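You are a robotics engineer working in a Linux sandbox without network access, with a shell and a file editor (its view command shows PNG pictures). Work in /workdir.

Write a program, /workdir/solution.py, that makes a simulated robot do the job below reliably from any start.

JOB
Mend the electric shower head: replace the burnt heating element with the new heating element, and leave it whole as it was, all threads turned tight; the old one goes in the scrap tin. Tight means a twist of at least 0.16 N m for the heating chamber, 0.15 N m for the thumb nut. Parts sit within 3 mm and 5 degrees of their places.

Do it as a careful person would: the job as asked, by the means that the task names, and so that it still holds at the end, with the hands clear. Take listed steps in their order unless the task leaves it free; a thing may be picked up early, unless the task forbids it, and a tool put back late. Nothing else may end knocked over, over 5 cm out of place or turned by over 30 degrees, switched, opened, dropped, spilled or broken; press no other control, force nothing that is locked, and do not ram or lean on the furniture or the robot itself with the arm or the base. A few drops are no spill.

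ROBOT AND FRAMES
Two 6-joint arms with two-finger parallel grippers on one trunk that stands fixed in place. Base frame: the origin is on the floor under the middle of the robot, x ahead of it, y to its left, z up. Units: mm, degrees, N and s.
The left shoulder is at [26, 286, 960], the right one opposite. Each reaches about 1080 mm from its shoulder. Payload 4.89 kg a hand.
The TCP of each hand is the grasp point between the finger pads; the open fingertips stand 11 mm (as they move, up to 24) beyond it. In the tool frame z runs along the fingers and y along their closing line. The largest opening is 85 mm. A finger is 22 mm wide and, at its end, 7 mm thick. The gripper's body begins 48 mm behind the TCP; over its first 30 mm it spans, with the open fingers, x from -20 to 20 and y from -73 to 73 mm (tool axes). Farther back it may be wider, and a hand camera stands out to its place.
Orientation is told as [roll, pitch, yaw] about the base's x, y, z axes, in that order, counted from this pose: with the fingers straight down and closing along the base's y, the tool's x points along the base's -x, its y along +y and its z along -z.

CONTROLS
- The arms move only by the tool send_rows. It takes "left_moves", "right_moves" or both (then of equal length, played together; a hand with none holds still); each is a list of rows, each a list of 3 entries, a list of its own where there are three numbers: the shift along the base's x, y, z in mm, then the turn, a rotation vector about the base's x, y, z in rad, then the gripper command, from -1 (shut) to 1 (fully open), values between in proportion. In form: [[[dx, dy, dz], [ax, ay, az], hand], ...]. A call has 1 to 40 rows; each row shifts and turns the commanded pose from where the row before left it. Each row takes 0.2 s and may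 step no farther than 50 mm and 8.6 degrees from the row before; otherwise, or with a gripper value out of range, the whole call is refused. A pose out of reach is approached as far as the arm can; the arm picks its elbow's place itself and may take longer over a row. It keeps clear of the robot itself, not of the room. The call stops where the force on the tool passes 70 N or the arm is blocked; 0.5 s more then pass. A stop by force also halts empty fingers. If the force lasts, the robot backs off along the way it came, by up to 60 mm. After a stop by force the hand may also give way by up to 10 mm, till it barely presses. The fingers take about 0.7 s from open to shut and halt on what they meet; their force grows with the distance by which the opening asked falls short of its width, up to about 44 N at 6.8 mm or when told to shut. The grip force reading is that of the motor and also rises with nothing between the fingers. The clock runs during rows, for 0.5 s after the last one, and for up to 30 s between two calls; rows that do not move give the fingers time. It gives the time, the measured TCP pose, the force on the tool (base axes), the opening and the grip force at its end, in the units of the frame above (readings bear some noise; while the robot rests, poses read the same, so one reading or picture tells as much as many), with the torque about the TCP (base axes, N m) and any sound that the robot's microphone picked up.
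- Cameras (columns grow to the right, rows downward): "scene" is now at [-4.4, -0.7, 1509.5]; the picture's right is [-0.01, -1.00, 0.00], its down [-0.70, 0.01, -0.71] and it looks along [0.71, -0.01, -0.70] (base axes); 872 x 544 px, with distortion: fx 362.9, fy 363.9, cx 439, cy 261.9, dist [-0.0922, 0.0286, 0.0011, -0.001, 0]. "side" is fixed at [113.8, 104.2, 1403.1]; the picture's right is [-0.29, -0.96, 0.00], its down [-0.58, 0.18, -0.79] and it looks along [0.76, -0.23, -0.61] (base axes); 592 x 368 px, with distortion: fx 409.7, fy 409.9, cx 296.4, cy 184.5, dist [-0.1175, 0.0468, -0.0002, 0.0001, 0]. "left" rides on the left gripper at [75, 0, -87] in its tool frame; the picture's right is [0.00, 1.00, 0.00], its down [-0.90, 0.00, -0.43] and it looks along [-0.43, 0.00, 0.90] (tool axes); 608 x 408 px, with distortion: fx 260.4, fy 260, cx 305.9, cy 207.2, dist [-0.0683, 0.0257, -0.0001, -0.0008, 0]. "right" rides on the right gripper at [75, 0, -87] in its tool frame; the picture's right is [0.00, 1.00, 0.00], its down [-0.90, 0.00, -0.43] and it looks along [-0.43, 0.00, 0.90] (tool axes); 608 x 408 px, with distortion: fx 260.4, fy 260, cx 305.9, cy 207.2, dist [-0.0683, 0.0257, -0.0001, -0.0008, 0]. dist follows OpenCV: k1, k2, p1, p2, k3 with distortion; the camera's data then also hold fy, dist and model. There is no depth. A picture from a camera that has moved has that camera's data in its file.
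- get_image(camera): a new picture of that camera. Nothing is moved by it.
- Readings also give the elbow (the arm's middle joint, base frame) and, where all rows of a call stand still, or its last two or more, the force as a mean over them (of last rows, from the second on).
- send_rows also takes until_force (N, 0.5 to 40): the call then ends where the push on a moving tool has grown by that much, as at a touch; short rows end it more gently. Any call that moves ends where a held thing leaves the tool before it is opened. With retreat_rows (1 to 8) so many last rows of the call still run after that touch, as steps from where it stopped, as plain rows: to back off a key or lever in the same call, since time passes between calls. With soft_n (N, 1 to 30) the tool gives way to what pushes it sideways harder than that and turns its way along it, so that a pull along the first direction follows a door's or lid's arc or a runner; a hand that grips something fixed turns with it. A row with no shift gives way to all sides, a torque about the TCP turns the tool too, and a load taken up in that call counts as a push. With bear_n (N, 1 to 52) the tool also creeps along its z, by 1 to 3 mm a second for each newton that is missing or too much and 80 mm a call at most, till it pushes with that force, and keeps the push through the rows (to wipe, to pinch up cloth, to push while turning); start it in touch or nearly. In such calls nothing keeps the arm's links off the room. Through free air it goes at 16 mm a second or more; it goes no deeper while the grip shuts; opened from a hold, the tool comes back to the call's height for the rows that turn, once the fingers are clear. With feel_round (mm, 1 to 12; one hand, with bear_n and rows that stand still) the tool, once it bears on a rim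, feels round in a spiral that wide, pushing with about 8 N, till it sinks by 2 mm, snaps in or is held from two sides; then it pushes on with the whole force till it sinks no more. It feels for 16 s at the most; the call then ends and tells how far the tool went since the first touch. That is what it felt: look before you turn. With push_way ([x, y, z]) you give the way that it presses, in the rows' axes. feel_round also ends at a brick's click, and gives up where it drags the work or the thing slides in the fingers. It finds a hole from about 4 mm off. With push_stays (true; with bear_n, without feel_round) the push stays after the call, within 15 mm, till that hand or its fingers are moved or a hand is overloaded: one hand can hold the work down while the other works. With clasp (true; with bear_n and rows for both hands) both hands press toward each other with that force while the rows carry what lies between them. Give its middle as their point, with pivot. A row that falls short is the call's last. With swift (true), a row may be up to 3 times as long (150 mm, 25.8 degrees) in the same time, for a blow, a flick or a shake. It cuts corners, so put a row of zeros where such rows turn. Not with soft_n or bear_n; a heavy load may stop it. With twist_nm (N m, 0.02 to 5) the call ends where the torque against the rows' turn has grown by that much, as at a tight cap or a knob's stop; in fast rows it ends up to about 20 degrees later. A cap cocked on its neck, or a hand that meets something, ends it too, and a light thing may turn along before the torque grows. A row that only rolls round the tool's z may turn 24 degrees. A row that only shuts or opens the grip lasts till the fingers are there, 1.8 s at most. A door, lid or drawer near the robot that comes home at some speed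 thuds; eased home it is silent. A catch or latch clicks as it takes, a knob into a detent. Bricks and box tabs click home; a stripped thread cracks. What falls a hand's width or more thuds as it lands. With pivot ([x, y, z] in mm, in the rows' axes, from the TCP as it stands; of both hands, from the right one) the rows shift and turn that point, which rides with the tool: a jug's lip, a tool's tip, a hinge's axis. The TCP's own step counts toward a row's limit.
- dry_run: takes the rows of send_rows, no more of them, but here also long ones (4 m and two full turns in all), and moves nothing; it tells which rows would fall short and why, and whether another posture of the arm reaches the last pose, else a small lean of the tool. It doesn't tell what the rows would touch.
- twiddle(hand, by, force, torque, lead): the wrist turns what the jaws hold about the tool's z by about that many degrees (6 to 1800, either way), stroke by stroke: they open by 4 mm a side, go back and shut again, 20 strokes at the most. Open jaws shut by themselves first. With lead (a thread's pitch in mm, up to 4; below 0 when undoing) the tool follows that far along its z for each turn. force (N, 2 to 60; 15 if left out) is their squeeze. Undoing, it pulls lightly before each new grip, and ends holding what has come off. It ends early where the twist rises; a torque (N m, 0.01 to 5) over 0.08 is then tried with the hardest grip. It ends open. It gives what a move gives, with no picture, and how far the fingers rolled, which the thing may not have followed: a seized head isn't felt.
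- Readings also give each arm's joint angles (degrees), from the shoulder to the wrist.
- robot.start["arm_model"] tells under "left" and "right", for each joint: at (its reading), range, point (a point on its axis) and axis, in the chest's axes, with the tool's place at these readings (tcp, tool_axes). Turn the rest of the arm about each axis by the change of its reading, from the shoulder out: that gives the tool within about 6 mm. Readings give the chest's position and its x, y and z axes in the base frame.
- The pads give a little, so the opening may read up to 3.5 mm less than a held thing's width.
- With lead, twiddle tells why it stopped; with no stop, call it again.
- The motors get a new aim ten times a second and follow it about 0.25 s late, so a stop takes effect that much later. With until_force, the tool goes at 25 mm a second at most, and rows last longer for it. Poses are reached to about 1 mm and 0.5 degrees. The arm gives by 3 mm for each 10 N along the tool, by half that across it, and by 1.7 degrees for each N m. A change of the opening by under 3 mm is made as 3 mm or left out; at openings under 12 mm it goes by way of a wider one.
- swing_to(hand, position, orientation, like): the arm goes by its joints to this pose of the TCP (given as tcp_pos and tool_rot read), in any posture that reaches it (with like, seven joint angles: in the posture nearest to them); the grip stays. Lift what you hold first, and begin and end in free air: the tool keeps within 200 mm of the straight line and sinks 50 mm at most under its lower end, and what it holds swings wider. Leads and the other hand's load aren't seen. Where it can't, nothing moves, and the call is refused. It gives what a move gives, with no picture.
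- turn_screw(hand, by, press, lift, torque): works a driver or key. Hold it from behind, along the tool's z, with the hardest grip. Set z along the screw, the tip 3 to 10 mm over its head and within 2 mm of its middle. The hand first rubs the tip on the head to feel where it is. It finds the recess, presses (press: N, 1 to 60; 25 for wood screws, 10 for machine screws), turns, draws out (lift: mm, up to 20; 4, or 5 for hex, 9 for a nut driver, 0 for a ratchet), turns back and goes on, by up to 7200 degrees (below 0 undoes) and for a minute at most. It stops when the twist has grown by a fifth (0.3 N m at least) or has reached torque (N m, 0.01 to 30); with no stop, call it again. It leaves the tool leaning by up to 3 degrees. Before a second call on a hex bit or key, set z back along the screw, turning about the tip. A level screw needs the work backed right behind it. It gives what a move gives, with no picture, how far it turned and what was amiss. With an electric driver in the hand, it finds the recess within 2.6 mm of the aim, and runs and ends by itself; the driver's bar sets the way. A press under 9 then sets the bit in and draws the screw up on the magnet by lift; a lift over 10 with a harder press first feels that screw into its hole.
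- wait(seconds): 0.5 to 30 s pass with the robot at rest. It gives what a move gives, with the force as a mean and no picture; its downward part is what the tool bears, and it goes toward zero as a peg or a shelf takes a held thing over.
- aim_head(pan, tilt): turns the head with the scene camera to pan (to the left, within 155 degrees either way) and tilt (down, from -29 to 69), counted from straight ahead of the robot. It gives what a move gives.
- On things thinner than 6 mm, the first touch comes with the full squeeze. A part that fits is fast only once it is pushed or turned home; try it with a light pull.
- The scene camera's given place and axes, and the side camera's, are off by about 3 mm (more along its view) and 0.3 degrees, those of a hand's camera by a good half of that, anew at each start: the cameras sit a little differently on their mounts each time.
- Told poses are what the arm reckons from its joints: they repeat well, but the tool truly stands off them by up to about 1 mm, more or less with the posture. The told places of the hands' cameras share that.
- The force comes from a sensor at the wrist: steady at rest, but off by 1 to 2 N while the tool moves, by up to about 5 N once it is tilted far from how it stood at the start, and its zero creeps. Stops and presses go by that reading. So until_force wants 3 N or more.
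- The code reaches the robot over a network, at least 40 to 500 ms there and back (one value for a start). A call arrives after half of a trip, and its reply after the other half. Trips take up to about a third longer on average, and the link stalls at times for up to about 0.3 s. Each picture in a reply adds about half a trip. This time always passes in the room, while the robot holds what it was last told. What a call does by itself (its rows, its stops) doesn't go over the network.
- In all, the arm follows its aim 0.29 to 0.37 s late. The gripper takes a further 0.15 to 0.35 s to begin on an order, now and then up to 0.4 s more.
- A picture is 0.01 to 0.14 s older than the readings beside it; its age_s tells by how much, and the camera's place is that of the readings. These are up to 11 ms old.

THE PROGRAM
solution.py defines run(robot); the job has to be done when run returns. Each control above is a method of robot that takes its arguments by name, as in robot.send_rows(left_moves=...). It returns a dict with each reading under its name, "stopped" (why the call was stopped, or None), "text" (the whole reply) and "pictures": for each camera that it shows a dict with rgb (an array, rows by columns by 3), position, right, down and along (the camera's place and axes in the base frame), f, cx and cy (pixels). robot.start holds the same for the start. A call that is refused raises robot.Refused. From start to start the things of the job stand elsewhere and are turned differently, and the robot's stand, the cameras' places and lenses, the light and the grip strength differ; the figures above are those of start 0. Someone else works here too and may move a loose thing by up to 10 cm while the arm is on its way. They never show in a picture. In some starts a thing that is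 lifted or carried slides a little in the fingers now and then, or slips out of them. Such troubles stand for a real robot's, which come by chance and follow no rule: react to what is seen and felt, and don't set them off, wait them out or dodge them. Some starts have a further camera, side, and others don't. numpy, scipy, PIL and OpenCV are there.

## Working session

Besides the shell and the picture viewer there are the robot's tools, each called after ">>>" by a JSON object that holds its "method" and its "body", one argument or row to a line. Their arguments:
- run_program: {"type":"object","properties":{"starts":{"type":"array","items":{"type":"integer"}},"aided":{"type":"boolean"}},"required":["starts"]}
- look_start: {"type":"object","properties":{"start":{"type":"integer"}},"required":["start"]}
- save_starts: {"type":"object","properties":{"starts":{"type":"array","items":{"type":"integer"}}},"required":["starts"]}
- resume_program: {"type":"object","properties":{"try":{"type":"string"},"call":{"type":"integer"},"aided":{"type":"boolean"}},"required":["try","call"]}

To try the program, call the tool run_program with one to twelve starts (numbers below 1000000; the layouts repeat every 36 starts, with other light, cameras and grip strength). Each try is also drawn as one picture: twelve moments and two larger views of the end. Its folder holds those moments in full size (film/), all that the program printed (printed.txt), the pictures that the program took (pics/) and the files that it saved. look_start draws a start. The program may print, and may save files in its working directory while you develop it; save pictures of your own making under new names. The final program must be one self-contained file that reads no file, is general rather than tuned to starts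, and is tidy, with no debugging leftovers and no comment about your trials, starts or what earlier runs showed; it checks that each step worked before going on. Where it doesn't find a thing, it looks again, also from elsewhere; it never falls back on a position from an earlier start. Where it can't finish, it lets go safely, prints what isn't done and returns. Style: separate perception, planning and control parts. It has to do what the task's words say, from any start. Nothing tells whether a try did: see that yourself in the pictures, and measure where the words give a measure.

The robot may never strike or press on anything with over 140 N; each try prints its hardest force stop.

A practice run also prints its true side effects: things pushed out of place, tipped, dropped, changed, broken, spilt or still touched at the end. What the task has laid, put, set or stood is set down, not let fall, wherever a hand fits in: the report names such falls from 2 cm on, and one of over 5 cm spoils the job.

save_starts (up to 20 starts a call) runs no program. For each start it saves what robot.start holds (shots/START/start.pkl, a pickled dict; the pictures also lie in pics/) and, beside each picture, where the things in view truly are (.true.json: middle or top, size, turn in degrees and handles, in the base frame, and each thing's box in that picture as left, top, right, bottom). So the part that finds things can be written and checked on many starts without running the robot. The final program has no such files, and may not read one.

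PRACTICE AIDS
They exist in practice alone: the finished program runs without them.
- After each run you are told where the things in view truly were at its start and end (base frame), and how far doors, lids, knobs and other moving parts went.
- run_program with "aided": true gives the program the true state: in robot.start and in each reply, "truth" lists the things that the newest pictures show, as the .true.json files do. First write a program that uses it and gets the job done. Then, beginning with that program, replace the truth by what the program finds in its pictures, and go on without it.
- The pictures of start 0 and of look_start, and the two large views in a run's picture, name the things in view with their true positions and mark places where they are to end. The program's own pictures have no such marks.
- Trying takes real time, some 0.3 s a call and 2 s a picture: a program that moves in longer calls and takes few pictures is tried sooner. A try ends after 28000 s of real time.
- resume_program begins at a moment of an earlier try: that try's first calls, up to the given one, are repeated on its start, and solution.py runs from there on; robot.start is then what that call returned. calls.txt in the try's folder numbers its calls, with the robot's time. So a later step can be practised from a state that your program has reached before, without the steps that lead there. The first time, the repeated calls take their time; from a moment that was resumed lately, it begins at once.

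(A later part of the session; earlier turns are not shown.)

```bash
cd /workdir; python3 -c "
import json,glob,pickle
for s in range(36):
    T={}
    for f in glob.glob(f'shots/{s}/pics/*.true.json'):
        for t in json.load(open(f))['things']: T[t['name']]=t
    d=pickle.load(open(f'shots/{s}/start.pkl','rb'))
    print('==',s,d['left_tcp_pos'],d['right_tcp_pos'],d['head pan, tilt'],d['chest position'],list(d['pictures']))
    for n,t in T.items():
        print('   ',n,t.get('centre',t.get('top')),t.get('size'),t.get('yaw'),t.get('foot_top_z'))
" | head -330; python3 -c "
import cv2,scipy,numpy;print(cv2.__version__,scipy.__version__,numpy.__version__)"; python3 -c "import torch"; python3 -c "import sklearn";  python3 -c "import matplotlib"; which gcc g++ cc
```

```text
== 0 [584.5, 147.7, 1069.2] [592.9, -253.7, 1092.9] [-0.5, 44.6] [-0.1, 0.1, 960.0] ['scene', 'right', 'left', 'side']
    shower body [801.0, -66.0, 765.0] [180.0, 98.0, 50.0] -20.0 [740.0, 790.0]
    spray face [816.0, -72.0, 814.0] [100.0, 98.0, 48.0] -20.0 [790.0, 838.0]
    seal ring [816.0, -72.0, 842.0] [23.0, 22.0, 8.0] -20.0 [838.0, 846.0]
    new heating element [588.0, 112.0, 775.0] [25.0, 25.0, 53.0] -54.0 [749.0, 802.0]
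    thumb nut [816.0, -72.0, 853.0] [26.0, 25.0, 14.0] -20.0 [846.0, 860.0]
    scrap tin [987.0, -240.0, 744.0] [114.0, 84.0] -42.0 None
    spares block [588.0, 112.0, 750.0] [70.0, 70.0, 20.0] -54.0 [740.0, 760.0]
    woven napkin [570.0, 460.0, 768.0] None None None
== 1 [545.3, 128.9, 1044.4] [571.6, -350.0, 1094.8] [-0.3, 45.9] [0.0, 0.1, 960.0] ['scene', 'right', 'left', 'side']
    shower body [652.0, -88.0, 765.0] [180.0, 98.0, 50.0] 8.0 [740.0, 790.0]
    spray face [668.0, -86.0, 814.0] [100.0, 98.0, 48.0] 8.0 [790.0, 838.0]
    seal ring [668.0, -86.0, 842.0] [23.0, 22.0, 8.0] 8.0 [838.0, 846.0]
    new heating element [618.0, 138.0, 775.0] [25.0, 25.0, 53.0] -52.0 [749.0, 802.0]
    thumb nut [668.0, -86.0, 853.0] [26.0, 25.0, 14.0] 8.0 [846.0, 860.0]
    scrap tin [990.0, -245.0, 744.0] [114.0, 84.0] -53.0 None
    spares block [618.0, 138.0, 750.0] [70.0, 70.0, 20.0] -52.0 [740.0, 760.0]
    woven napkin [570.0, 460.0, 768.0] None None None
== 2 [599.5, 186.6, 1112.3] [494.5, -263.4, 1106.8] [-4.6, 42.7] [0.1, 0.1, 960.0] ['scene', 'right', 'left', 'side']
    shower body [835.0, -119.0, 765.0] [180.0, 98.0, 50.0] -113.0 [740.0, 790.0]
    spray face [828.0, -134.0, 814.0] [100.0, 98.0, 48.0] -113.0 [790.0, 838.0]
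    seal ring [828.0, -134.0, 842.0] [23.0, 22.0, 8.0] -113.0 [838.0, 846.0]
    new heating element [655.0, 90.0, 775.0] [25.0, 25.0, 53.0] -64.0 [749.0, 802.0]
    thumb nut [828.0, -134.0, 853.0] [26.0, 25.0, 14.0] -113.0 [846.0, 860.0]
    scrap tin [1018.0, -255.0, 744.0] [114.0, 84.0] -67.0 None
    spares block [655.0, 90.0, 750.0] [70.0, 70.0, 20.0] -64.0 [740.0, 760.0]
    woven napkin [605.0, 425.0, 768.0] None None None
== 3 [559.6, -22.4, 1037.5] [445.7, -480.6, 1078.0] [-32.7, 45.9] [-0.0, -0.0, 960.0] ['scene', 'right', 'left', 'side']
    shower body [524.0, -545.0, 765.0] [180.0, 98.0, 50.0] -33.0 [740.0, 790.0]
    spray face [538.0, -554.0, 814.0] [100.0, 98.0, 48.0] -33.0 [790.0, 838.0]
    seal ring [538.0, -554.0, 842.0] [23.0, 22.0, 8.0] -33.0 [838.0, 846.0]
    new heating element [555.0, -237.0, 775.0] [25.0, 25.0, 53.0] -107.0 [749.0, 802.0]
    thumb nut [538.0, -554.0, 853.0] [26.0, 25.0, 14.0] -33.0 [846.0, 860.0]
    scrap tin [590.0, -760.0, 744.0] [114.0, 84.0] -94.0 None
    woven napkin [778.0, 23.0, 768.0] None None None
    spares block [555.0, -237.0, 750.0] [70.0, 70.0, 20.0] -107.0 [740.0, 760.0]
== 4 [549.4, 110.8, 1064.8] [624.0, -420.3, 1115.7] [-10.5, 42.1] [0.1, -0.0, 959.9] ['scene', 'right', 'left', 'side']
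    shower body [799.0, -221.0, 765.0] [180.0, 98.0, 50.0] -8.0 [740.0, 790.0]
    spray face [815.0, -224.0, 814.0] [100.0, 98.0, 48.0] -8.0 [790.0, 838.0]
    seal ring [815.0, -224.0, 842.0] [23.0, 22.0, 8.0] -8.0 [838.0, 846.0]
    new heating element [635.0, 5.0, 775.0] [25.0, 25.0, 53.0] -59.0 [749.0, 802.0]
    thumb nut [815.0, -224.0, 853.0] [26.0, 25.0, 14.0] -8.0 [846.0, 860.0]
    scrap tin [1047.0, -321.0, 744.0] [114.0, 84.0] -44.0 None
    spares block [635.0, 5.0, 750.0] [70.0, 70.0, 20.0] -59.0 [740.0, 760.0]
    woven napkin [605.0, 354.0, 768.0] None None None
== 5 [540.2, 147.7, 1026.1] [581.5, -276.1, 1067.6] [0.1, 42.8] [0.1, -0.2, 959.9] ['scene', 'right', 'left', 'side']
    shower body [767.0, -66.0, 765.0] [180.0, 98.0, 50.0] -83.0 [740.0, 790.0]
    spray face [769.0, -82.0, 814.0] [100.0, 98.0, 48.0] -83.0 [790.0, 838.0]
    new heating element [648.0, 136.0, 775.0] [25.0, 25.0, 53.0] -56.0 [749.0, 802.0]
    thumb nut [769.0, -82.0, 853.0] [26.0, 25.0, 14.0] -83.0 [846.0, 860.0]
    scrap tin [1016.0, -200.0, 744.0] [114.0, 84.0] -20.0 None
    spares block [648.0, 136.0, 750.0] [70.0, 70.0, 20.0] -56.0 [740.0, 760.0]
    woven napkin [605.0, 496.0, 768.0] None None None
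== 6 [594.1, 252.7, 1076.9] [528.1, -271.0, 1087.7] [0.7, 44.2] [-0.1, -0.1, 959.8] ['scene', 'right', 'left', 'side']
    shower body [757.0, -24.0, 765.0] [180.0, 98.0, 50.0] 24.0 [740.0, 790.0]
    spray face [772.0, -17.0, 814.0] [100.0, 98.0, 48.0] 24.0 [790.0, 838.0]
    seal ring [772.0, -17.0, 842.0] [23.0, 22.0, 8.0] 24.0 [838.0, 846.0]
    new heating element [623.0, 121.0, 775.0] [25.0, 25.0, 53.0] -63.0 [749.0, 802.0]
    thumb nut [772.0, -17.0, 853.0] [26.0, 25.0, 14.0] 24.0 [846.0, 860.0]
    scrap tin [989.0, -231.0, 744.0] [114.0, 84.0] -66.0 None
    spares block [623.0, 121.0, 750.0] [70.0, 70.0, 20.0] -63.0 [740.0, 760.0]
    woven napkin [570.0, 460.0, 768.0] None None None
== 7 [531.1, 178.6, 1099.6] [665.1, -365.8, 1088.0] [-1.5, 43.2] [0.1, 0.2, 960.2] ['scene', 'right', 'left', 'side']
    shower body [841.0, -91.0, 765.0] [180.0, 98.0, 50.0] -37.0 [740.0, 790.0]
    spray face [855.0, -101.0, 814.0] [100.0, 98.0, 48.0] -37.0 [790.0, 838.0]
    seal ring [855.0, -101.0, 842.0] [23.0, 22.0, 8.0] -37.0 [838.0, 846.0]
    new heating element [633.0, 120.0, 775.0] [25.0, 25.0, 53.0] -43.0 [749.0, 802.0]
    thumb nut [855.0, -101.0, 853.0] [26.0, 25.0, 14.0] -37.0 [846.0, 860.0]
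    scrap tin [1020.0, -236.0, 744.0] [114.0, 84.0] -61.0 None
    spares block [633.0, 120.0, 750.0] [70.0, 70.0, 20.0] -43.0 [740.0, 760.0]
    woven napkin [570.0, 460.0, 768.0] None None None
== 8 [567.3, 199.1, 1119.2] [655.1, -324.9, 1115.4] [-7.3, 43.5] [0.0, 0.1, 960.1] ['scene', 'right', 'left', 'side']
    shower body [682.0, -105.0, 765.0] [180.0, 98.0, 50.0] -104.0 [740.0, 790.0]
    spray face [678.0, -121.0, 814.0] [100.0, 98.0, 48.0] -104.0 [790.0, 838.0]
    seal ring [678.0, -121.0, 842.0] [23.0, 22.0, 8.0] -104.0 [838.0, 846.0]
    new heating element [625.0, 110.0, 775.0] [25.0, 25.0, 53.0] -51.0 [749.0, 802.0]
    thumb nut [678.0, -121.0, 853.0] [26.0, 25.0, 14.0] -104.0 [846.0, 860.0]
    scrap tin [1011.0, -229.0, 744.0] [114.0, 84.0] -29.0 None
    spares block [625.0, 110.0, 750.0] [70.0, 70.0, 20.0] -51.0 [740.0, 760.0]
    woven napkin [570.0, 460.0, 768.0] None None None
== 9 [692.4, 338.7, 1013.7] [548.2, -230.1, 1097.6] [6.6, 43.4] [-0.2, 0.1, 960.0] ['scene', 'right', 'left', 'side']
    shower body [746.0, -14.0, 765.0] [180.0, 98.0, 50.0] -50.0 [740.0, 790.0]
    spray face [757.0, -26.0, 814.0] [100.0, 98.0, 48.0] -50.0 [790.0, 838.0]
    seal ring [757.0, -26.0, 842.0] [23.0, 22.0, 8.0] -50.0 [838.0, 846.0]
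    new heating element [626.0, 198.0, 775.0] [25.0, 25.0, 53.0] -27.0 [749.0, 802.0]
    thumb nut [757.0, -26.0, 853.0] [26.0, 25.0, 14.0] -50.0 [846.0, 860.0]
    scrap tin [1012.0, -142.0, 744.0] [114.0, 84.0] -78.0 None
    spares block [626.0, 198.0, 750.0] [70.0, 70.0, 20.0] -27.0 [740.0, 760.0]
    woven napkin [570.0, 531.0, 768.0] None None None
    leaflet [986.0, 222.0, 873.0] [420.0, 193.0, 265.0] -45.0 [740.0, 1005.0]
== 10 [560.7, 197.8, 1053.2] [568.3, -371.0, 1080.8] [-0.9, 43.9] [0.2, -0.0, 960.1] ['scene', 'right', 'left', 'side']
    shower body [744.0, -82.0, 765.0] [180.0, 98.0, 50.0] -1.0 [740.0, 790.0]
    spray face [760.0, -82.0, 814.0] [100.0, 98.0, 48.0] -1.0 [790.0, 838.0]
    seal ring [760.0, -82.0, 842.0] [23.0, 22.0, 8.0] -1.0 [838.0, 846.0]
    new heating element [655.0, 77.0, 775.0] [25.0, 25.0, 53.0] -29.0 [749.0, 802.0]
    thumb nut [760.0, -82.0, 853.0] [26.0, 25.0, 14.0] -1.0 [846.0, 860.0]
    scrap tin [1023.0, -250.0, 744.0] [114.0, 84.0] -31.0 None
    spares block [655.0, 77.0, 750.0] [70.0, 70.0, 20.0] -29.0 [740.0, 760.0]
    woven napkin [605.0, 425.0, 768.0] None None None
== 11 [618.0, 177.7, 1091.1] [584.4, -276.5, 1026.0] [-1.5, 43.8] [0.1, -0.0, 960.1] ['scene', 'right', 'left', 'side']
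    shower body [785.0, -100.0, 765.0] [180.0, 98.0, 50.0] -23.0 [740.0, 790.0]
    spray face [800.0, -107.0, 814.0] [100.0, 98.0, 48.0] -23.0 [790.0, 838.0]
    seal ring [800.0, -107.0, 842.0] [23.0, 22.0, 8.0] -23.0 [838.0, 846.0]
    new heating element [619.0, 100.0, 775.0] [25.0, 25.0, 53.0] -56.0 [749.0, 802.0]
    thumb nut [800.0, -107.0, 853.0] [26.0, 25.0, 14.0] -23.0 [846.0, 860.0]
    scrap tin [1001.0, -241.0, 744.0] [114.0, 84.0] -52.0 None
    spares block [619.0, 100.0, 750.0] [70.0, 70.0, 20.0] -56.0 [740.0, 760.0]
    woven napkin [570.0, 460.0, 768.0] None None None
== 12 [587.5, 114.2, 1057.8] [523.3, -366.3, 1014.7] [-7.9, 44.9] [-0.2, 0.0, 960.1] ['scene', 'right', 'left', 'side']
    shower body [832.0, -116.0, 765.0] [180.0, 98.0, 50.0] -82.0 [740.0, 790.0]
    spray face [834.0, -132.0, 814.0] [100.0, 98.0, 48.0] -82.0 [790.0, 838.0]
    seal ring [834.0, -132.0, 842.0] [23.0, 22.0, 8.0] -82.0 [838.0, 846.0]
    new heating element [627.0, 113.0, 775.0] [25.0, 25.0, 53.0] -50.0 [749.0, 802.0]
    thumb nut [834.0, -132.0, 853.0] [26.0, 25.0, 14.0] -82.0 [846.0, 860.0]
    scrap tin [999.0, -231.0, 744.0] [114.0, 84.0] -67.0 None
    spares block [627.0, 113.0, 750.0] [70.0, 70.0, 20.0] -50.0 [740.0, 760.0]
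== 13 [531.8, 176.9, 1058.1] [553.3, -299.3, 1027.6] [1.4, 42.9] [0.0, 0.0, 960.0] ['scene', 'right', 'left', 'side']
    shower body [755.0, -125.0, 765.0] [180.0, 98.0, 50.0] -29.0 [740.0, 790.0]
    spray face [770.0, -133.0, 814.0] [100.0, 98.0, 48.0] -29.0 [790.0, 838.0]
    seal ring [770.0, -133.0, 842.0] [23.0, 22.0, 8.0] -29.0 [838.0, 846.0]
    new heating element [632.0, 117.0, 775.0] [25.0, 25.0, 53.0] -72.0 [749.0, 802.0]
    thumb nut [770.0, -133.0, 853.0] [26.0, 25.0, 14.0] -29.0 [846.0, 860.0]
    scrap tin [1021.0, -224.0, 744.0] [114.0, 84.0] -55.0 None
    spares block [632.0, 117.0, 750.0] [70.0, 70.0, 20.0] -72.0 [740.0, 760.0]
    woven napkin [570.0, 460.0, 768.0] None None None
== 14 [547.9, 119.2, 1117.3] [634.9, -355.7, 1110.4] [-11.6, 43.3] [-0.1, 0.1, 959.8] ['scene', 'right', 'left', 'side']
    shower body [837.0, -203.0, 765.0] [180.0, 98.0, 50.0] -11.0 [740.0, 790.0]
    spray face [854.0, -206.0, 814.0] [100.0, 98.0, 48.0] -11.0 [790.0, 838.0]
    seal ring [854.0, -206.0, 842.0] [23.0, 22.0, 8.0] -11.0 [838.0, 846.0]
    new heating element [671.0, 108.0, 775.0] [25.0, 25.0, 53.0] -54.0 [749.0, 802.0]
    thumb nut [854.0, -206.0, 853.0] [26.0, 25.0, 14.0] -11.0 [846.0, 860.0]
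    scrap tin [1070.0, -241.0, 744.0] [114.0, 84.0] -25.0 None
    spares block [671.0, 108.0, 750.0] [70.0, 70.0, 20.0] -54.0 [740.0, 760.0]
== 15 [593.2, 275.6, 1092.7] [589.9, -362.5, 1053.2] [1.6, 45.8] [0.0, 0.2, 960.0] ['scene', 'right', 'left', 'side']
    shower body [706.0, -31.0, 765.0] [180.0, 98.0, 50.0] -12.0 [740.0, 790.0]
    spray face [722.0, -34.0, 814.0] [100.0, 98.0, 48.0] -12.0 [790.0, 838.0]
    seal ring [722.0, -34.0, 842.0] [23.0, 22.0, 8.0] -12.0 [838.0, 846.0]
    new heating element [589.0, 113.0, 775.0] [25.0, 25.0, 53.0] -36.0 [749.0, 802.0]
    thumb nut [722.0, -34.0, 853.0] [26.0, 25.0, 14.0] -12.0 [846.0, 860.0]
    scrap tin [1004.0, -253.0, 744.0] [114.0, 84.0] -39.0 None
    woven napkin [570.0, 460.0, 768.0] None None None
    spares block [589.0, 113.0, 750.0] [70.0, 70.0, 20.0] -36.0 [740.0, 760.0]
== 16 [559.0, -47.7, 1061.7] [375.9, -505.2, 1064.5] [-30.6, 46.6] [0.1, 0.0, 960.2] ['scene', 'right', 'left', 'side']
    shower body [605.0, -501.0, 765.0] [180.0, 98.0, 50.0] -86.0 [740.0, 790.0]
    spray face [606.0, -518.0, 814.0] [100.0, 98.0, 48.0] -86.0 [790.0, 838.0]
    seal ring [606.0, -518.0, 842.0] [23.0, 22.0, 8.0] -86.0 [838.0, 846.0]
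    new heating element [547.0, -252.0, 775.0] [25.0, 25.0, 53.0] -85.0 [749.0, 802.0]
    thumb nut [606.0, -518.0, 853.0] [26.0, 25.0, 14.0] -86.0 [846.0, 860.0]
    scrap tin [601.0, -761.0, 744.0] [114.0, 84.0] -83.0 None
    woven napkin [778.0, 23.0, 768.0] None None None
    spares block [547.0, -252.0, 750.0] [70.0, 70.0, 20.0] -85.0 [740.0, 760.0]
== 17 [542.8, 137.5, 1031.8] [505.2, -241.8, 1112.7] [3.0, 44.0] [-0.1, 0.1, 960.0] ['scene', 'right', 'left', 'side']
    shower body [801.0, -77.0, 765.0] [180.0, 98.0, 50.0] 22.0 [740.0, 790.0]
    spray face [817.0, -71.0, 814.0] [100.0, 98.0, 48.0] 22.0 [790.0, 838.0]
    seal ring [817.0, -71.0, 842.0] [23.0, 22.0, 8.0] 22.0 [838.0, 846.0]
    new heating element [609.0, 105.0, 775.0] [25.0, 25.0, 53.0] -36.0 [749.0, 802.0]
    thumb nut [817.0, -71.0, 853.0] [26.0, 25.0, 14.0] 22.0 [846.0, 860.0]
    scrap tin [1019.0, -235.0, 744.0] [114.0, 84.0] -72.0 None
    spares block [609.0, 105.0, 750.0] [70.0, 70.0, 20.0] -36.0 [740.0, 760.0]
    woven napkin [570.0, 460.0, 768.0] None None None
== 18 [544.4, 131.5, 1107.7] [625.4, -449.3, 1024.4] [-5.1, 42.8] [-0.1, 0.1, 960.0] ['scene', 'right', 'left', 'side']
    shower body [786.0, -200.0, 765.0] [180.0, 98.0, 50.0] -121.0 [740.0, 790.0]
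    spray face [778.0, -214.0, 814.0] [100.0, 98.0, 48.0] -121.0 [790.0, 838.0]
    seal ring [778.0, -214.0, 842.0] [23.0, 22.0, 8.0] -121.0 [838.0, 846.0]
    new heating element [658.0, 26.0, 775.0] [25.0, 25.0, 53.0] -64.0 [749.0, 802.0]
    thumb nut [778.0, -214.0, 853.0] [26.0, 25.0, 14.0] -121.0 [846.0, 860.0]
    scrap tin [1035.0, -362.0, 744.0] [114.0, 84.0] -34.0 None
    spares block [658.0, 26.0, 750.0] [70.0, 70.0, 20.0] -64.0 [740.0, 760.0]
    woven napkin [605.0, 354.0, 768.0] None None None
== 19 [698.5, 314.0, 1051.1] [491.6, -269.0, 1079.3] [-6.9, 44.1] [-0.1, 0.1, 959.8] ['scene', 'right', 'left', 'side']
    shower body [827.0, -54.0, 765.0] [180.0, 98.0, 50.0] -6.0 [740.0, 790.0]
    spray face [844.0, -56.0, 814.0] [100.0, 98.0, 48.0] -6.0 [790.0, 838.0]
    seal ring [844.0, -56.0, 842.0] [23.0, 22.0, 8.0] -6.0 [838.0, 846.0]
    new heating element [616.0, 112.0, 775.0] [25.0, 25.0, 53.0] -44.0 [749.0, 802.0]
    thumb nut [844.0, -56.0, 853.0] [26.0, 25.0, 14.0] -6.0 [846.0, 860.0]
    scrap tin [1010.0, -217.0, 744.0] [114.0, 84.0] -58.0 None
    woven napkin [570.0, 460.0, 768.0] None None None
    spares block [616.0, 112.0, 750.0] [70.0, 70.0, 20.0] -44.0 [740.0, 760.0]
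    leaflet [984.0, 142.0, 873.0] [420.0, 193.0, 265.0] -41.0 [740.0, 1005.0]
== 20 [636.1, 314.0, 1105.7] [693.4, -328.5, 1049.4] [1.9, 41.7] [-0.1, 0.0, 960.1] ['scene', 'right', 'left', 'side']
    shower body [809.0, 12.0, 765.0] [180.0, 98.0, 50.0] 4.0 [740.0, 790.0]
    spray face [825.0, 13.0, 814.0] [100.0, 98.0, 48.0] 4.0 [790.0, 838.0]
    seal ring [825.0, 13.0, 842.0] [23.0, 22.0, 8.0] 4.0 [838.0, 846.0]
    new heating element [637.0, 167.0, 775.0] [25.0, 25.0, 53.0] -49.0 [749.0, 802.0]
    thumb nut [825.0, 13.0, 853.0] [26.0, 25.0, 14.0] 4.0 [846.0, 860.0]
    scrap tin [1033.0, -208.0, 744.0] [114.0, 84.0] -39.0 None
    woven napkin [605.0, 496.0, 768.0] None None None
    spares block [637.0, 167.0, 750.0] [70.0, 70.0, 20.0] -49.0 [740.0, 760.0]
== 21 [530.7, 180.6, 1090.2] [669.0, -336.9, 1035.1] [4.4, 45.7] [-0.0, -0.0, 960.0] ['scene', 'right', 'left', 'side']
    shower body [810.0, -169.0, 765.0] [180.0, 98.0, 50.0] -36.0 [740.0, 790.0]
    spray face [823.0, -179.0, 814.0] [100.0, 98.0, 48.0] -36.0 [790.0, 838.0]
    seal ring [823.0, -179.0, 842.0] [23.0, 22.0, 8.0] -36.0 [838.0, 846.0]
    new heating element [604.0, 173.0, 775.0] [25.0, 25.0, 53.0] -42.0 [749.0, 802.0]
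    thumb nut [823.0, -179.0, 853.0] [26.0, 25.0, 14.0] -36.0 [846.0, 860.0]
    scrap tin [1004.0, -174.0, 744.0] [114.0, 84.0] -38.0 None
    spares block [604.0, 173.0, 750.0] [70.0, 70.0, 20.0] -42.0 [740.0, 760.0]
== 22 [587.2, 131.3, 1078.5] [580.4, -373.8, 1093.7] [-2.0, 45.0] [0.1, -0.0, 959.9] ['scene', 'right', 'left', 'side']
    shower body [770.0, -223.0, 765.0] [180.0, 98.0, 50.0] -54.0 [740.0, 790.0]
    spray face [779.0, -236.0, 814.0] [100.0, 98.0, 48.0] -54.0 [790.0, 838.0]
    seal ring [779.0, -236.0, 842.0] [23.0, 22.0, 8.0] -54.0 [838.0, 846.0]
    new heating element [609.0, 102.0, 775.0] [25.0, 25.0, 53.0] -69.0 [749.0, 802.0]
    thumb nut [779.0, -236.0, 853.0] [26.0, 25.0, 14.0] -54.0 [846.0, 860.0]
    scrap tin [988.0, -243.0, 744.0] [114.0, 84.0] -60.0 None
    spares block [609.0, 102.0, 750.0] [70.0, 70.0, 20.0] -69.0 [740.0, 760.0]
== 23 [594.1, 154.5, 1088.3] [689.3, -382.9, 1030.1] [-18.8, 32.4] [0.1, 0.0, 959.8] ['scene', 'right', 'left', 'side']
    shower body [833.0, -126.0, 765.0] [180.0, 98.0, 50.0] -14.0 [740.0, 790.0]
    spray face [849.0, -130.0, 814.0] [100.0, 98.0, 48.0] -14.0 [790.0, 838.0]
    seal ring [849.0, -130.0, 842.0] [23.0, 22.0, 8.0] -14.0 [838.0, 846.0]
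    new heating element [665.0, 82.0, 775.0] [25.0, 25.0, 53.0] -34.0 [749.0, 802.0]
    thumb nut [849.0, -130.0, 853.0] [26.0, 25.0, 14.0] -14.0 [846.0, 860.0]
    scrap tin [1011.0, -265.0, 756.0] [120.0, 90.0, 32.0] -35.0 [740.0, 772.0]
    spares block [665.0, 82.0, 750.0] [70.0, 70.0, 20.0] -34.0 [740.0, 760.0]
    woven napkin [605.0, 425.0, 768.0] None None None
== 24 [611.2, 152.6, 1032.4] [465.7, -370.4, 1083.1] [-2.1, 38.2] [0.1, -0.1, 959.7] ['scene', 'right', 'left', 'side']
    shower body [799.0, -192.0, 765.0] [180.0, 98.0, 50.0] -113.0 [740.0, 790.0]
    spray face [793.0, -207.0, 814.0] [100.0, 98.0, 48.0] -113.0 [790.0, 838.0]
    seal ring [793.0, -207.0, 842.0] [23.0, 22.0, 8.0] -113.0 [838.0, 846.0]
    new heating element [661.0, 74.0, 775.0] [25.0, 25.0, 53.0] -72.0 [749.0, 802.0]
    thumb nut [793.0, -207.0, 853.0] [26.0, 25.0, 14.0] -113.0 [846.0, 860.0]
    scrap tin [1022.0, -264.0, 744.0] [114.0, 84.0] -47.0 None
    spares block [661.0, 74.0, 750.0] [70.0, 70.0, 20.0] -72.0 [740.0, 760.0]
    woven napkin [605.0, 425.0, 768.0] None None None
== 25 [517.7, 213.9, 1057.2] [493.9, -265.6, 1117.2] [4.3, 45.4] [0.2, 0.2, 960.0] ['scene', 'right', 'left', 'side']
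    shower body [831.0, -59.0, 765.0] [180.0, 98.0, 50.0] -24.0 [740.0, 790.0]
    spray face [846.0, -65.0, 814.0] [100.0, 98.0, 48.0] -24.0 [790.0, 838.0]
    seal ring [846.0, -65.0, 842.0] [23.0, 22.0, 8.0] -24.0 [838.0, 846.0]
    new heating element [609.0, 121.0, 775.0] [25.0, 25.0, 53.0] -64.0 [749.0, 802.0]
    thumb nut [846.0, -65.0, 853.0] [26.0, 25.0, 14.0] -24.0 [846.0, 860.0]
    scrap tin [1013.0, -226.0, 744.0] [114.0, 84.0] -81.0 None
    spares block [609.0, 121.0, 750.0] [70.0, 70.0, 20.0] -64.0 [740.0, 760.0]
    woven napkin [570.0, 460.0, 768.0] None None None
== 26 [538.9, 153.3, 1081.2] [691.8, -306.0, 1034.3] [-3.5, 44.2] [-0.1, 0.0, 960.1] ['scene', 'right', 'left', 'side']
    shower body [802.0, -57.0, 765.0] [180.0, 98.0, 50.0] -32.0 [740.0, 790.0]
    spray face [816.0, -66.0, 814.0] [100.0, 98.0, 48.0] -32.0 [790.0, 838.0]
    seal ring [816.0, -66.0, 842.0] [23.0, 22.0, 8.0] -32.0 [838.0, 846.0]
    new heating element [613.0, 113.0, 775.0] [25.0, 25.0, 53.0] -62.0 [749.0, 802.0]
    thumb nut [816.0, -66.0, 853.0] [26.0, 25.0, 14.0] -32.0 [846.0, 860.0]
    scrap tin [998.0, -216.0, 756.0] [120.0, 90.0, 32.0] -31.0 [740.0, 772.0]
    spares block [613.0, 113.0, 750.0] [70.0, 70.0, 20.0] -62.0 [740.0, 760.0]
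    woven napkin [570.0, 460.0, 768.0] None None None
== 27 [560.6, 0.4, 1097.3] [413.9, -462.7, 1094.3] [-42.4, 47.0] [-0.1, -0.1, 960.0] ['scene', 'right', 'left', 'side']
    shower body [466.0, -571.0, 765.0] [180.0, 98.0, 50.0] -108.0 [740.0, 790.0]
    spray face [461.0, -586.0, 814.0] [100.0, 98.0, 48.0] -108.0 [790.0, 838.0]
    new heating element [531.0, -252.0, 775.0] [25.0, 25.0, 53.0] -73.0 [749.0, 802.0]
    thumb nut [461.0, -586.0, 853.0] [26.0, 25.0, 14.0] -108.0 [846.0, 860.0]
    scrap tin [526.0, -771.0, 744.0] [114.0, 84.0] -95.0 None
    woven napkin [728.0, 23.0, 768.0] None None None
    spares block [531.0, -252.0, 750.0] [70.0, 70.0, 20.0] -73.0 [740.0, 760.0]
== 28 [546.9, 121.0, 1040.6] [625.1, -314.0, 1105.0] [-3.6, 43.8] [-0.1, -0.0, 960.0] ['scene', 'right', 'left', 'side']
    shower body [809.0, -125.0, 765.0] [180.0, 98.0, 50.0] 13.0 [740.0, 790.0]
    spray face [825.0, -121.0, 814.0] [100.0, 98.0, 48.0] 13.0 [790.0, 838.0]
    seal ring [825.0, -121.0, 842.0] [23.0, 22.0, 8.0] 13.0 [838.0, 846.0]
    new heating element [613.0, 120.0, 775.0] [25.0, 25.0, 53.0] -49.0 [749.0, 802.0]
    thumb nut [825.0, -121.0, 853.0] [26.0, 25.0, 14.0] 13.0 [846.0, 860.0]
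    scrap tin [985.0, -223.0, 744.0] [114.0, 84.0] -64.0 None
    spares block [613.0, 120.0, 750.0] [70.0, 70.0, 20.0] -49.0 [740.0, 760.0]
    woven napkin [570.0, 460.0, 768.0] None None None
== 29 [644.8, 269.3, 1071.3] [660.0, -313.8, 1077.9] [3.8, 46.3] [0.1, 0.1, 959.9] ['scene', 'right', 'left', 'side']
    shower body [755.0, -11.0, 765.0] [180.0, 98.0, 50.0] -23.0 [740.0, 790.0]
    spray face [770.0, -17.0, 814.0] [100.0, 98.0, 48.0] -23.0 [790.0, 838.0]
    seal ring [770.0, -17.0, 842.0] [23.0, 22.0, 8.0] -23.0 [838.0, 846.0]
    new heating element [614.0, 132.0, 775.0] [25.0, 25.0, 53.0] -41.0 [749.0, 802.0]
    thumb nut [770.0, -17.0, 853.0] [26.0, 25.0, 14.0] -23.0 [846.0, 860.0]
    scrap tin [991.0, -247.0, 744.0] [114.0, 84.0] -32.0 None
    spares block [614.0, 132.0, 750.0] [70.0, 70.0, 20.0] -41.0 [740.0, 760.0]
    woven napkin [570.0, 460.0, 768.0] None None None
    leaflet [969.0, 142.0, 873.0] [420.0, 193.0, 265.0] -48.0 [740.0, 1005.0]
== 30 [516.1, 220.0, 1080.7] [586.3, -306.1, 1021.4] [6.9, 36.8] [0.1, 0.1, 960.2] ['scene', 'right', 'left', 'side']
    shower body [808.0, -61.0, 765.0] [180.0, 98.0, 50.0] -73.0 [740.0, 790.0]
    spray face [813.0, -77.0, 814.0] [100.0, 98.0, 48.0] -73.0 [790.0, 838.0]
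    seal ring [813.0, -77.0, 842.0] [23.0, 22.0, 8.0] -73.0 [838.0, 846.0]
    new heating element [624.0, 128.0, 775.0] [25.0, 25.0, 53.0] -47.0 [749.0, 802.0]
    thumb nut [813.0, -77.0, 853.0] [26.0, 25.0, 14.0] -73.0 [846.0, 860.0]
    scrap tin [995.0, -234.0, 744.0] [114.0, 84.0] -34.0 None
    spares block [624.0, 128.0, 750.0] [70.0, 70.0, 20.0] -47.0 [740.0, 760.0]
    woven napkin [570.0, 460.0, 768.0] None None None
== 31 [557.5, 59.5, 1096.0] [587.4, -337.2, 1016.4] [-10.2, 41.9] [0.1, 0.1, 959.9] ['scene', 'right', 'left', 'side']
    shower body [852.0, -167.0, 765.0] [180.0, 98.0, 50.0] -29.0 [740.0, 790.0]
    spray face [867.0, -175.0, 814.0] [100.0, 98.0, 48.0] -29.0 [790.0, 838.0]
    seal ring [867.0, -175.0, 842.0] [23.0, 22.0, 8.0] -29.0 [838.0, 846.0]
    new heating element [653.0, 3.0, 775.0] [25.0, 25.0, 53.0] -35.0 [749.0, 802.0]
    thumb nut [867.0, -175.0, 853.0] [26.0, 25.0, 14.0] -29.0 [846.0, 860.0]
    scrap tin [1034.0, -317.0, 744.0] [114.0, 84.0] -13.0 None
    spares block [653.0, 3.0, 750.0] [70.0, 70.0, 20.0] -35.0 [740.0, 760.0]
    woven napkin [605.0, 354.0, 768.0] None None None
== 32 [524.9, 196.1, 1084.1] [502.0, -249.0, 1119.7] [-1.3, 44.1] [-0.1, -0.1, 960.0] ['scene', 'right', 'left', 'side']
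    shower body [702.0, -72.0, 765.0] [180.0, 98.0, 50.0] 21.0 [740.0, 790.0]
    spray face [718.0, -66.0, 814.0] [100.0, 98.0, 48.0] 21.0 [790.0, 838.0]
    seal ring [718.0, -66.0, 842.0] [23.0, 22.0, 8.0] 21.0 [838.0, 846.0]
    new heating element [610.0, 106.0, 775.0] [25.0, 25.0, 53.0] -60.0 [749.0, 802.0]
    thumb nut [718.0, -66.0, 853.0] [26.0, 25.0, 14.0] 21.0 [846.0, 860.0]
    scrap tin [1007.0, -222.0, 744.0] [114.0, 84.0] -72.0 None
    spares block [610.0, 106.0, 750.0] [70.0, 70.0, 20.0] -60.0 [740.0, 760.0]
    woven napkin [570.0, 460.0, 768.0] None None None
== 33 [626.5, 184.8, 1021.7] [663.5, -326.9, 1049.9] [19.3, 39.0] [-0.0, -0.1, 959.8] ['scene', 'right', 'left', 'side']
    shower body [782.0, -92.0, 765.0] [180.0, 98.0, 50.0] 8.0 [740.0, 790.0]
    spray face [798.0, -90.0, 814.0] [100.0, 98.0, 48.0] 8.0 [790.0, 838.0]
    seal ring [798.0, -90.0, 842.0] [23.0, 22.0, 8.0] 8.0 [838.0, 846.0]
    new heating element [590.0, 192.0, 775.0] [25.0, 25.0, 53.0] -54.0 [749.0, 802.0]
    thumb nut [798.0, -90.0, 853.0] [26.0, 25.0, 14.0] 8.0 [846.0, 860.0]
    scrap tin [1021.0, -158.0, 744.0] [114.0, 84.0] -53.0 None
    spares block [590.0, 192.0, 750.0] [70.0, 70.0, 20.0] -54.0 [740.0, 760.0]
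    leaflet [1001.0, 205.0, 873.0] [420.0, 193.0, 265.0] -48.0 [740.0, 1005.0]
    woven napkin [570.0, 531.0, 768.0] None None None
== 34 [468.0, -75.9, 1051.4] [447.9, -523.9, 1072.0] [-41.1, 45.9] [-0.1, -0.0, 960.2] ['scene', 'right', 'left', 'side']
    shower body [476.0, -541.0, 765.0] [180.0, 98.0, 50.0] -98.0 [740.0, 790.0]
    spray face [474.0, -557.0, 814.0] [100.0, 98.0, 48.0] -98.0 [790.0, 838.0]
    new heating element [583.0, -247.0, 775.0] [25.0, 25.0, 53.0] -75.0 [749.0, 802.0]
    heating chamber [474.0, -557.0, 804.0] [48.0, 48.0, 104.0] -98.0 [752.0, 856.0]
    thumb nut [474.0, -557.0, 853.0] [26.0, 25.0, 14.0] -98.0 [846.0, 860.0]
    scrap tin [586.0, -776.0, 756.0] [120.0, 90.0, 32.0] -123.0 [740.0, 772.0]
    spares block [583.0, -247.0, 750.0] [70.0, 70.0, 20.0] -75.0 [740.0, 760.0]
    woven napkin [778.0, 23.0, 768.0] None None None
== 35 [559.9, 31.9, 1080.7] [466.3, -431.7, 1017.4] [-6.5, 43.3] [0.1, 0.1, 960.0] ['scene', 'right', 'left', 'side']
    shower body [767.0, -216.0, 765.0] [180.0, 98.0, 50.0] -102.0 [740.0, 790.0]
    spray face [764.0, -232.0, 814.0] [100.0, 98.0, 48.0] -102.0 [790.0, 838.0]
    seal ring [764.0, -232.0, 842.0] [23.0, 22.0, 8.0] -102.0 [838.0, 846.0]
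    new heating element [647.0, 29.0, 775.0] [25.0, 25.0, 53.0] -19.0 [749.0, 802.0]
    thumb nut [764.0, -232.0, 853.0] [26.0, 25.0, 14.0] -102.0 [846.0, 860.0]
    scrap tin [1024.0, -343.0, 744.0] [114.0, 84.0] -48.0 None
    spares block [647.0, 29.0, 750.0] [70.0, 70.0, 20.0] -19.0 [740.0, 760.0]
4.12.0 1.16.1 2.3.5Traceback (most recent call last):
  File "<string>", line 1, in <module>
    import torch
ModuleNotFoundError: No module named 'torch'
Traceback (most recent call last):
  File "<string>", line 1, in <module>
    import sklearn
ModuleNotFoundError: No module named 'sklearn'
Traceback (most recent call last):
  File "<string>", line 1, in <module>
    import matplotlib
ModuleNotFoundError: No module named 'matplotlib'
which: no gcc in (/usr/local/sbin:/usr/local/bin:/usr/sbin:/usr/bin:/sbin:/bin)
which: no g++ in (/usr/local/sbin:/usr/local/bin:/usr/sbin:/usr/bin:/sbin:/bin)
which: no cc in (/usr/local/sbin:/usr/local/bin:/usr/sbin:/usr/bin:/sbin:/bin)
```

```bash
cd /workdir; mkdir -p v; cat > mont.py <<'E'
import sys,cv2,numpy as np
def mont(files,out,cols=3,scale=1.0,crop=None,labels=None):
    ims=[]
    for i,f in enumerate(files):
        im=cv2.imread(f) if isinstance(f,str) else f.copy()
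        if crop: im=im[crop[1]:crop[3],crop[0]:crop[2]]
        im=cv2.resize(im,None,fx=scale,fy=scale,interpolation=cv2.INTER_CUBIC if scale>1 else cv2.INTER_AREA)
        lab=labels[i] if labels else (f[-24:] if isinstance(f,str) else str(i))
        cv2.putText(im,lab,(3,14),0,0.45,(0,0,0),3);cv2.putText(im,lab,(3,14),0,0.45,(0,255,255),1)
        ims.append(im)
    h=max(i.shape[0] for i in ims);w=max(i.shape[1] for i in ims)
    rows=(len(ims)+cols-1)//cols
    M=np.zeros((rows*h,cols*w,3),np.uint8)
    for k,i in enumerate(ims): M[k//cols*h:k//cols*h+i.shape[0],k%cols*w:k%cols*w+i.shape[1]]=i
    cv2.imwrite(out,M)
if __name__=='__main__':
    mont(sys.argv[4:],sys.argv[1],int(sys.argv[2]),float(sys.argv[3]))
E
python3 mont.py v/a.png 3 0.7 shots/{1,2,3,9,14,16,23,33,34}/pics/000_scene.png
```

```text
(no output)
```

View /workdir/v/a.png

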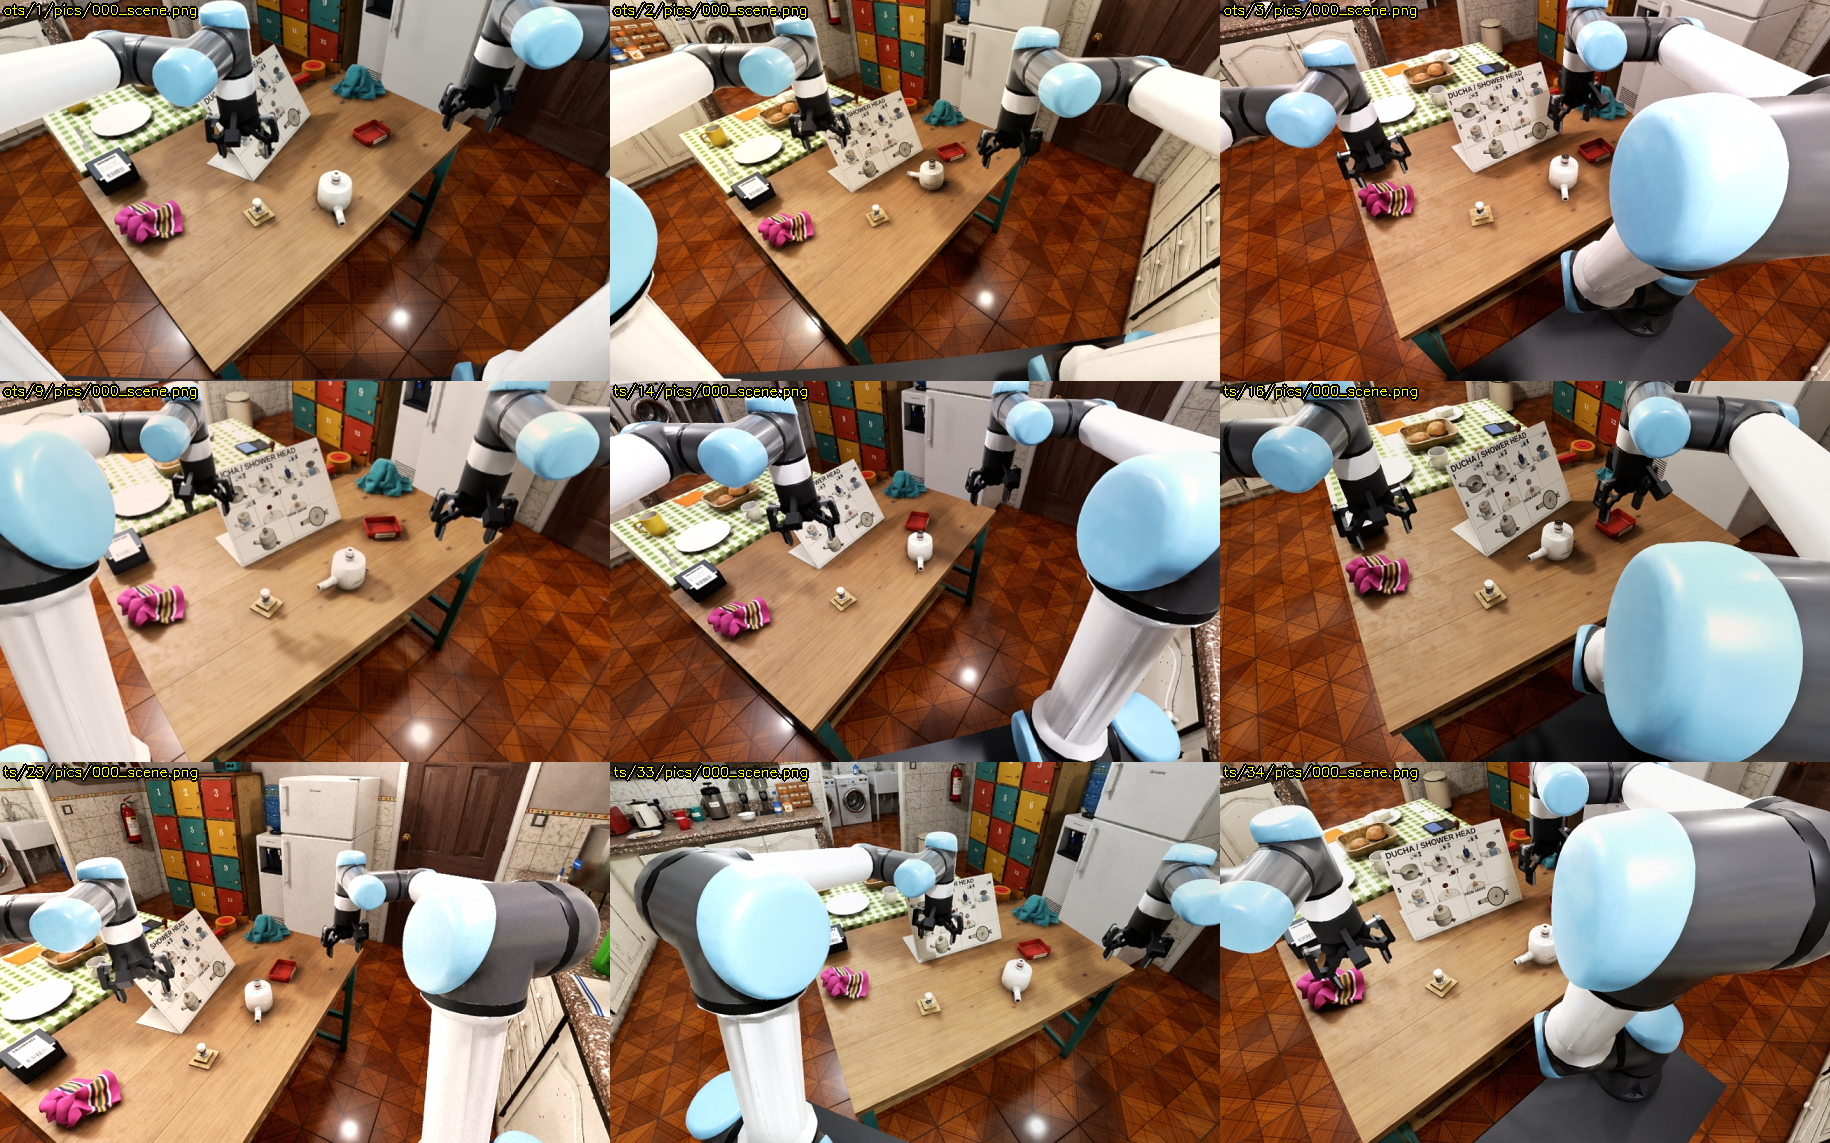

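```bash
cd /workdir; cat > lib0.py <<'E'
import numpy as np, cv2, json, pickle
from scipy.spatial.transform import Rotation as Rot
R0=np.diag([-1.,1.,-1.])
def rpy2R(r): return Rot.from_euler('xyz',r,degrees=True).as_matrix()@R0
def R2rpy(R): return Rot.from_matrix(R@R0).as_euler('xyz',degrees=True)
def Rz(a): return Rot.from_euler('z',a,degrees=True).as_matrix()
CAM_P=np.array([75.,0,-87]); CAM_A=np.array([-0.4315,0,0.9022])
class B:
    def __init__(s,robot):
        s.r=robot; s.last=robot.start; s.grip={'left':1.,'right':1.}
        s.cmd={h:s.pose(h) for h in('left','right')}
        for h in s.grip: s.grip[h]=min(1,s.last[h+'_gripper_width']/85*2-1)
        s.n=0
    def pose(s,h): return np.array(s.last[h+'_tcp_pos'],float),rpy2R(s.last[h+'_tool_rot'])
    def show(s,tag,h):
        l=s.last
        print(tag,h,'t',l['time'],'p',l[h+'_tcp_pos'],'r',l[h+'_tool_rot'],'F',l[h+'_wrist_force'],'T',l[h+'_ft_torque'],'w',l[h+'_gripper_width'],'gf',l[h+'_finger_force'],'j',l[h+'_joint angles'],'STOP',l['stopped'])
    def move(s,h,p=None,R=None,g=None,step=40,astep=8,hold=0,**kw):
        p0,Q=s.pose(h)
        p=p0 if p is None else np.array(p,float); R=Q if R is None else R
        if g is not None: s.grip[h]=g
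        d=p-p0; w=Rot.from_matrix(R@Q.T).as_rotvec()
        n=int(max(1,np.ceil(np.linalg.norm(d)/step),np.ceil(np.degrees(np.linalg.norm(w))/astep)))
        rows=[[list(d/n),list(w/n),s.grip[h]]]*n+[[[0,0,0],[0,0,0],s.grip[h]]]*hold
        for i in range(0,len(rows),40):
            s.last=s.r.send_rows(**{h+'_moves':rows[i:i+40]},**kw)
            if s.last['stopped']: break
        s.show('move',h)
        return s.last
    def call(s,name,h,**kw):
        s.last=getattr(s.r,name)(hand=h,**kw); s.show(name,h); print('   ',s.last['text'].replace('\n',' | ')[:0]); return s.last
    def pic(s,cam,name=None):
        r=s.r.get_image(camera=cam); p=r['pictures'][cam]
        if name:
            cv2.imwrite(name+'.png',p['rgb'][...,::-1]); pickle.dump(dict(pic=p,last={k:v for k,v in s.last.items() if k!='pictures'},truth=r.get('truth')),open(name+'.pkl','wb'))
        return p
    def look(s,h,target,dirn,dist,name=None,upright=True):
        dirn=np.array(dirn,float);dirn/=np.linalg.norm(dirn)
        right=np.cross([0,0,1.],dirn); right/=np.linalg.norm(right)   # tool y
        if not upright: right=-right
        down=np.cross(dirn,right)
        C=np.array([[0,1,0],[-0.9022,0,-0.4315],CAM_A]).T
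        R=np.array([right,down,dirn]).T@np.linalg.inv(C)
        p=np.array(target)-dirn*dist-R@CAM_P
        s.move(h,p,R)
        return s.pic(h,name)
E
cat > solution.py <<'E'
import sys; sys.path.insert(0,'/workdir')
E
cat lib0.py > solution.py; cat >> solution.py <<'E'
def run(robot):
    b=B(robot)
    print([m for m in dir(robot) if not m.startswith('_')])
    T={t['name']:t for t in robot.start['truth']} if isinstance(robot.start.get('truth'),list) else robot.start.get('truth')
    print(T)
    c=np.array([984,142,873.]); u=np.array([.755,-.656,0]); n=np.array([.656,.755,0])
    d=n*0.85+np.array([0,0,-0.5])
    b.move('left',[600,150,1150])
    b.look('left',c+[0,0,10],d,300,'leaf_all')
    for i,(a,z) in enumerate([(-110,50),(0,50),(110,50),(110,-45),(0,-45),(-110,-45)]):
        b.look('left',c+u*a+[0,0,z]+n*z*0.45,d,210,'leaf_%d'%i)
    print(b.last['text'])
E
```

```text
(no output)
```

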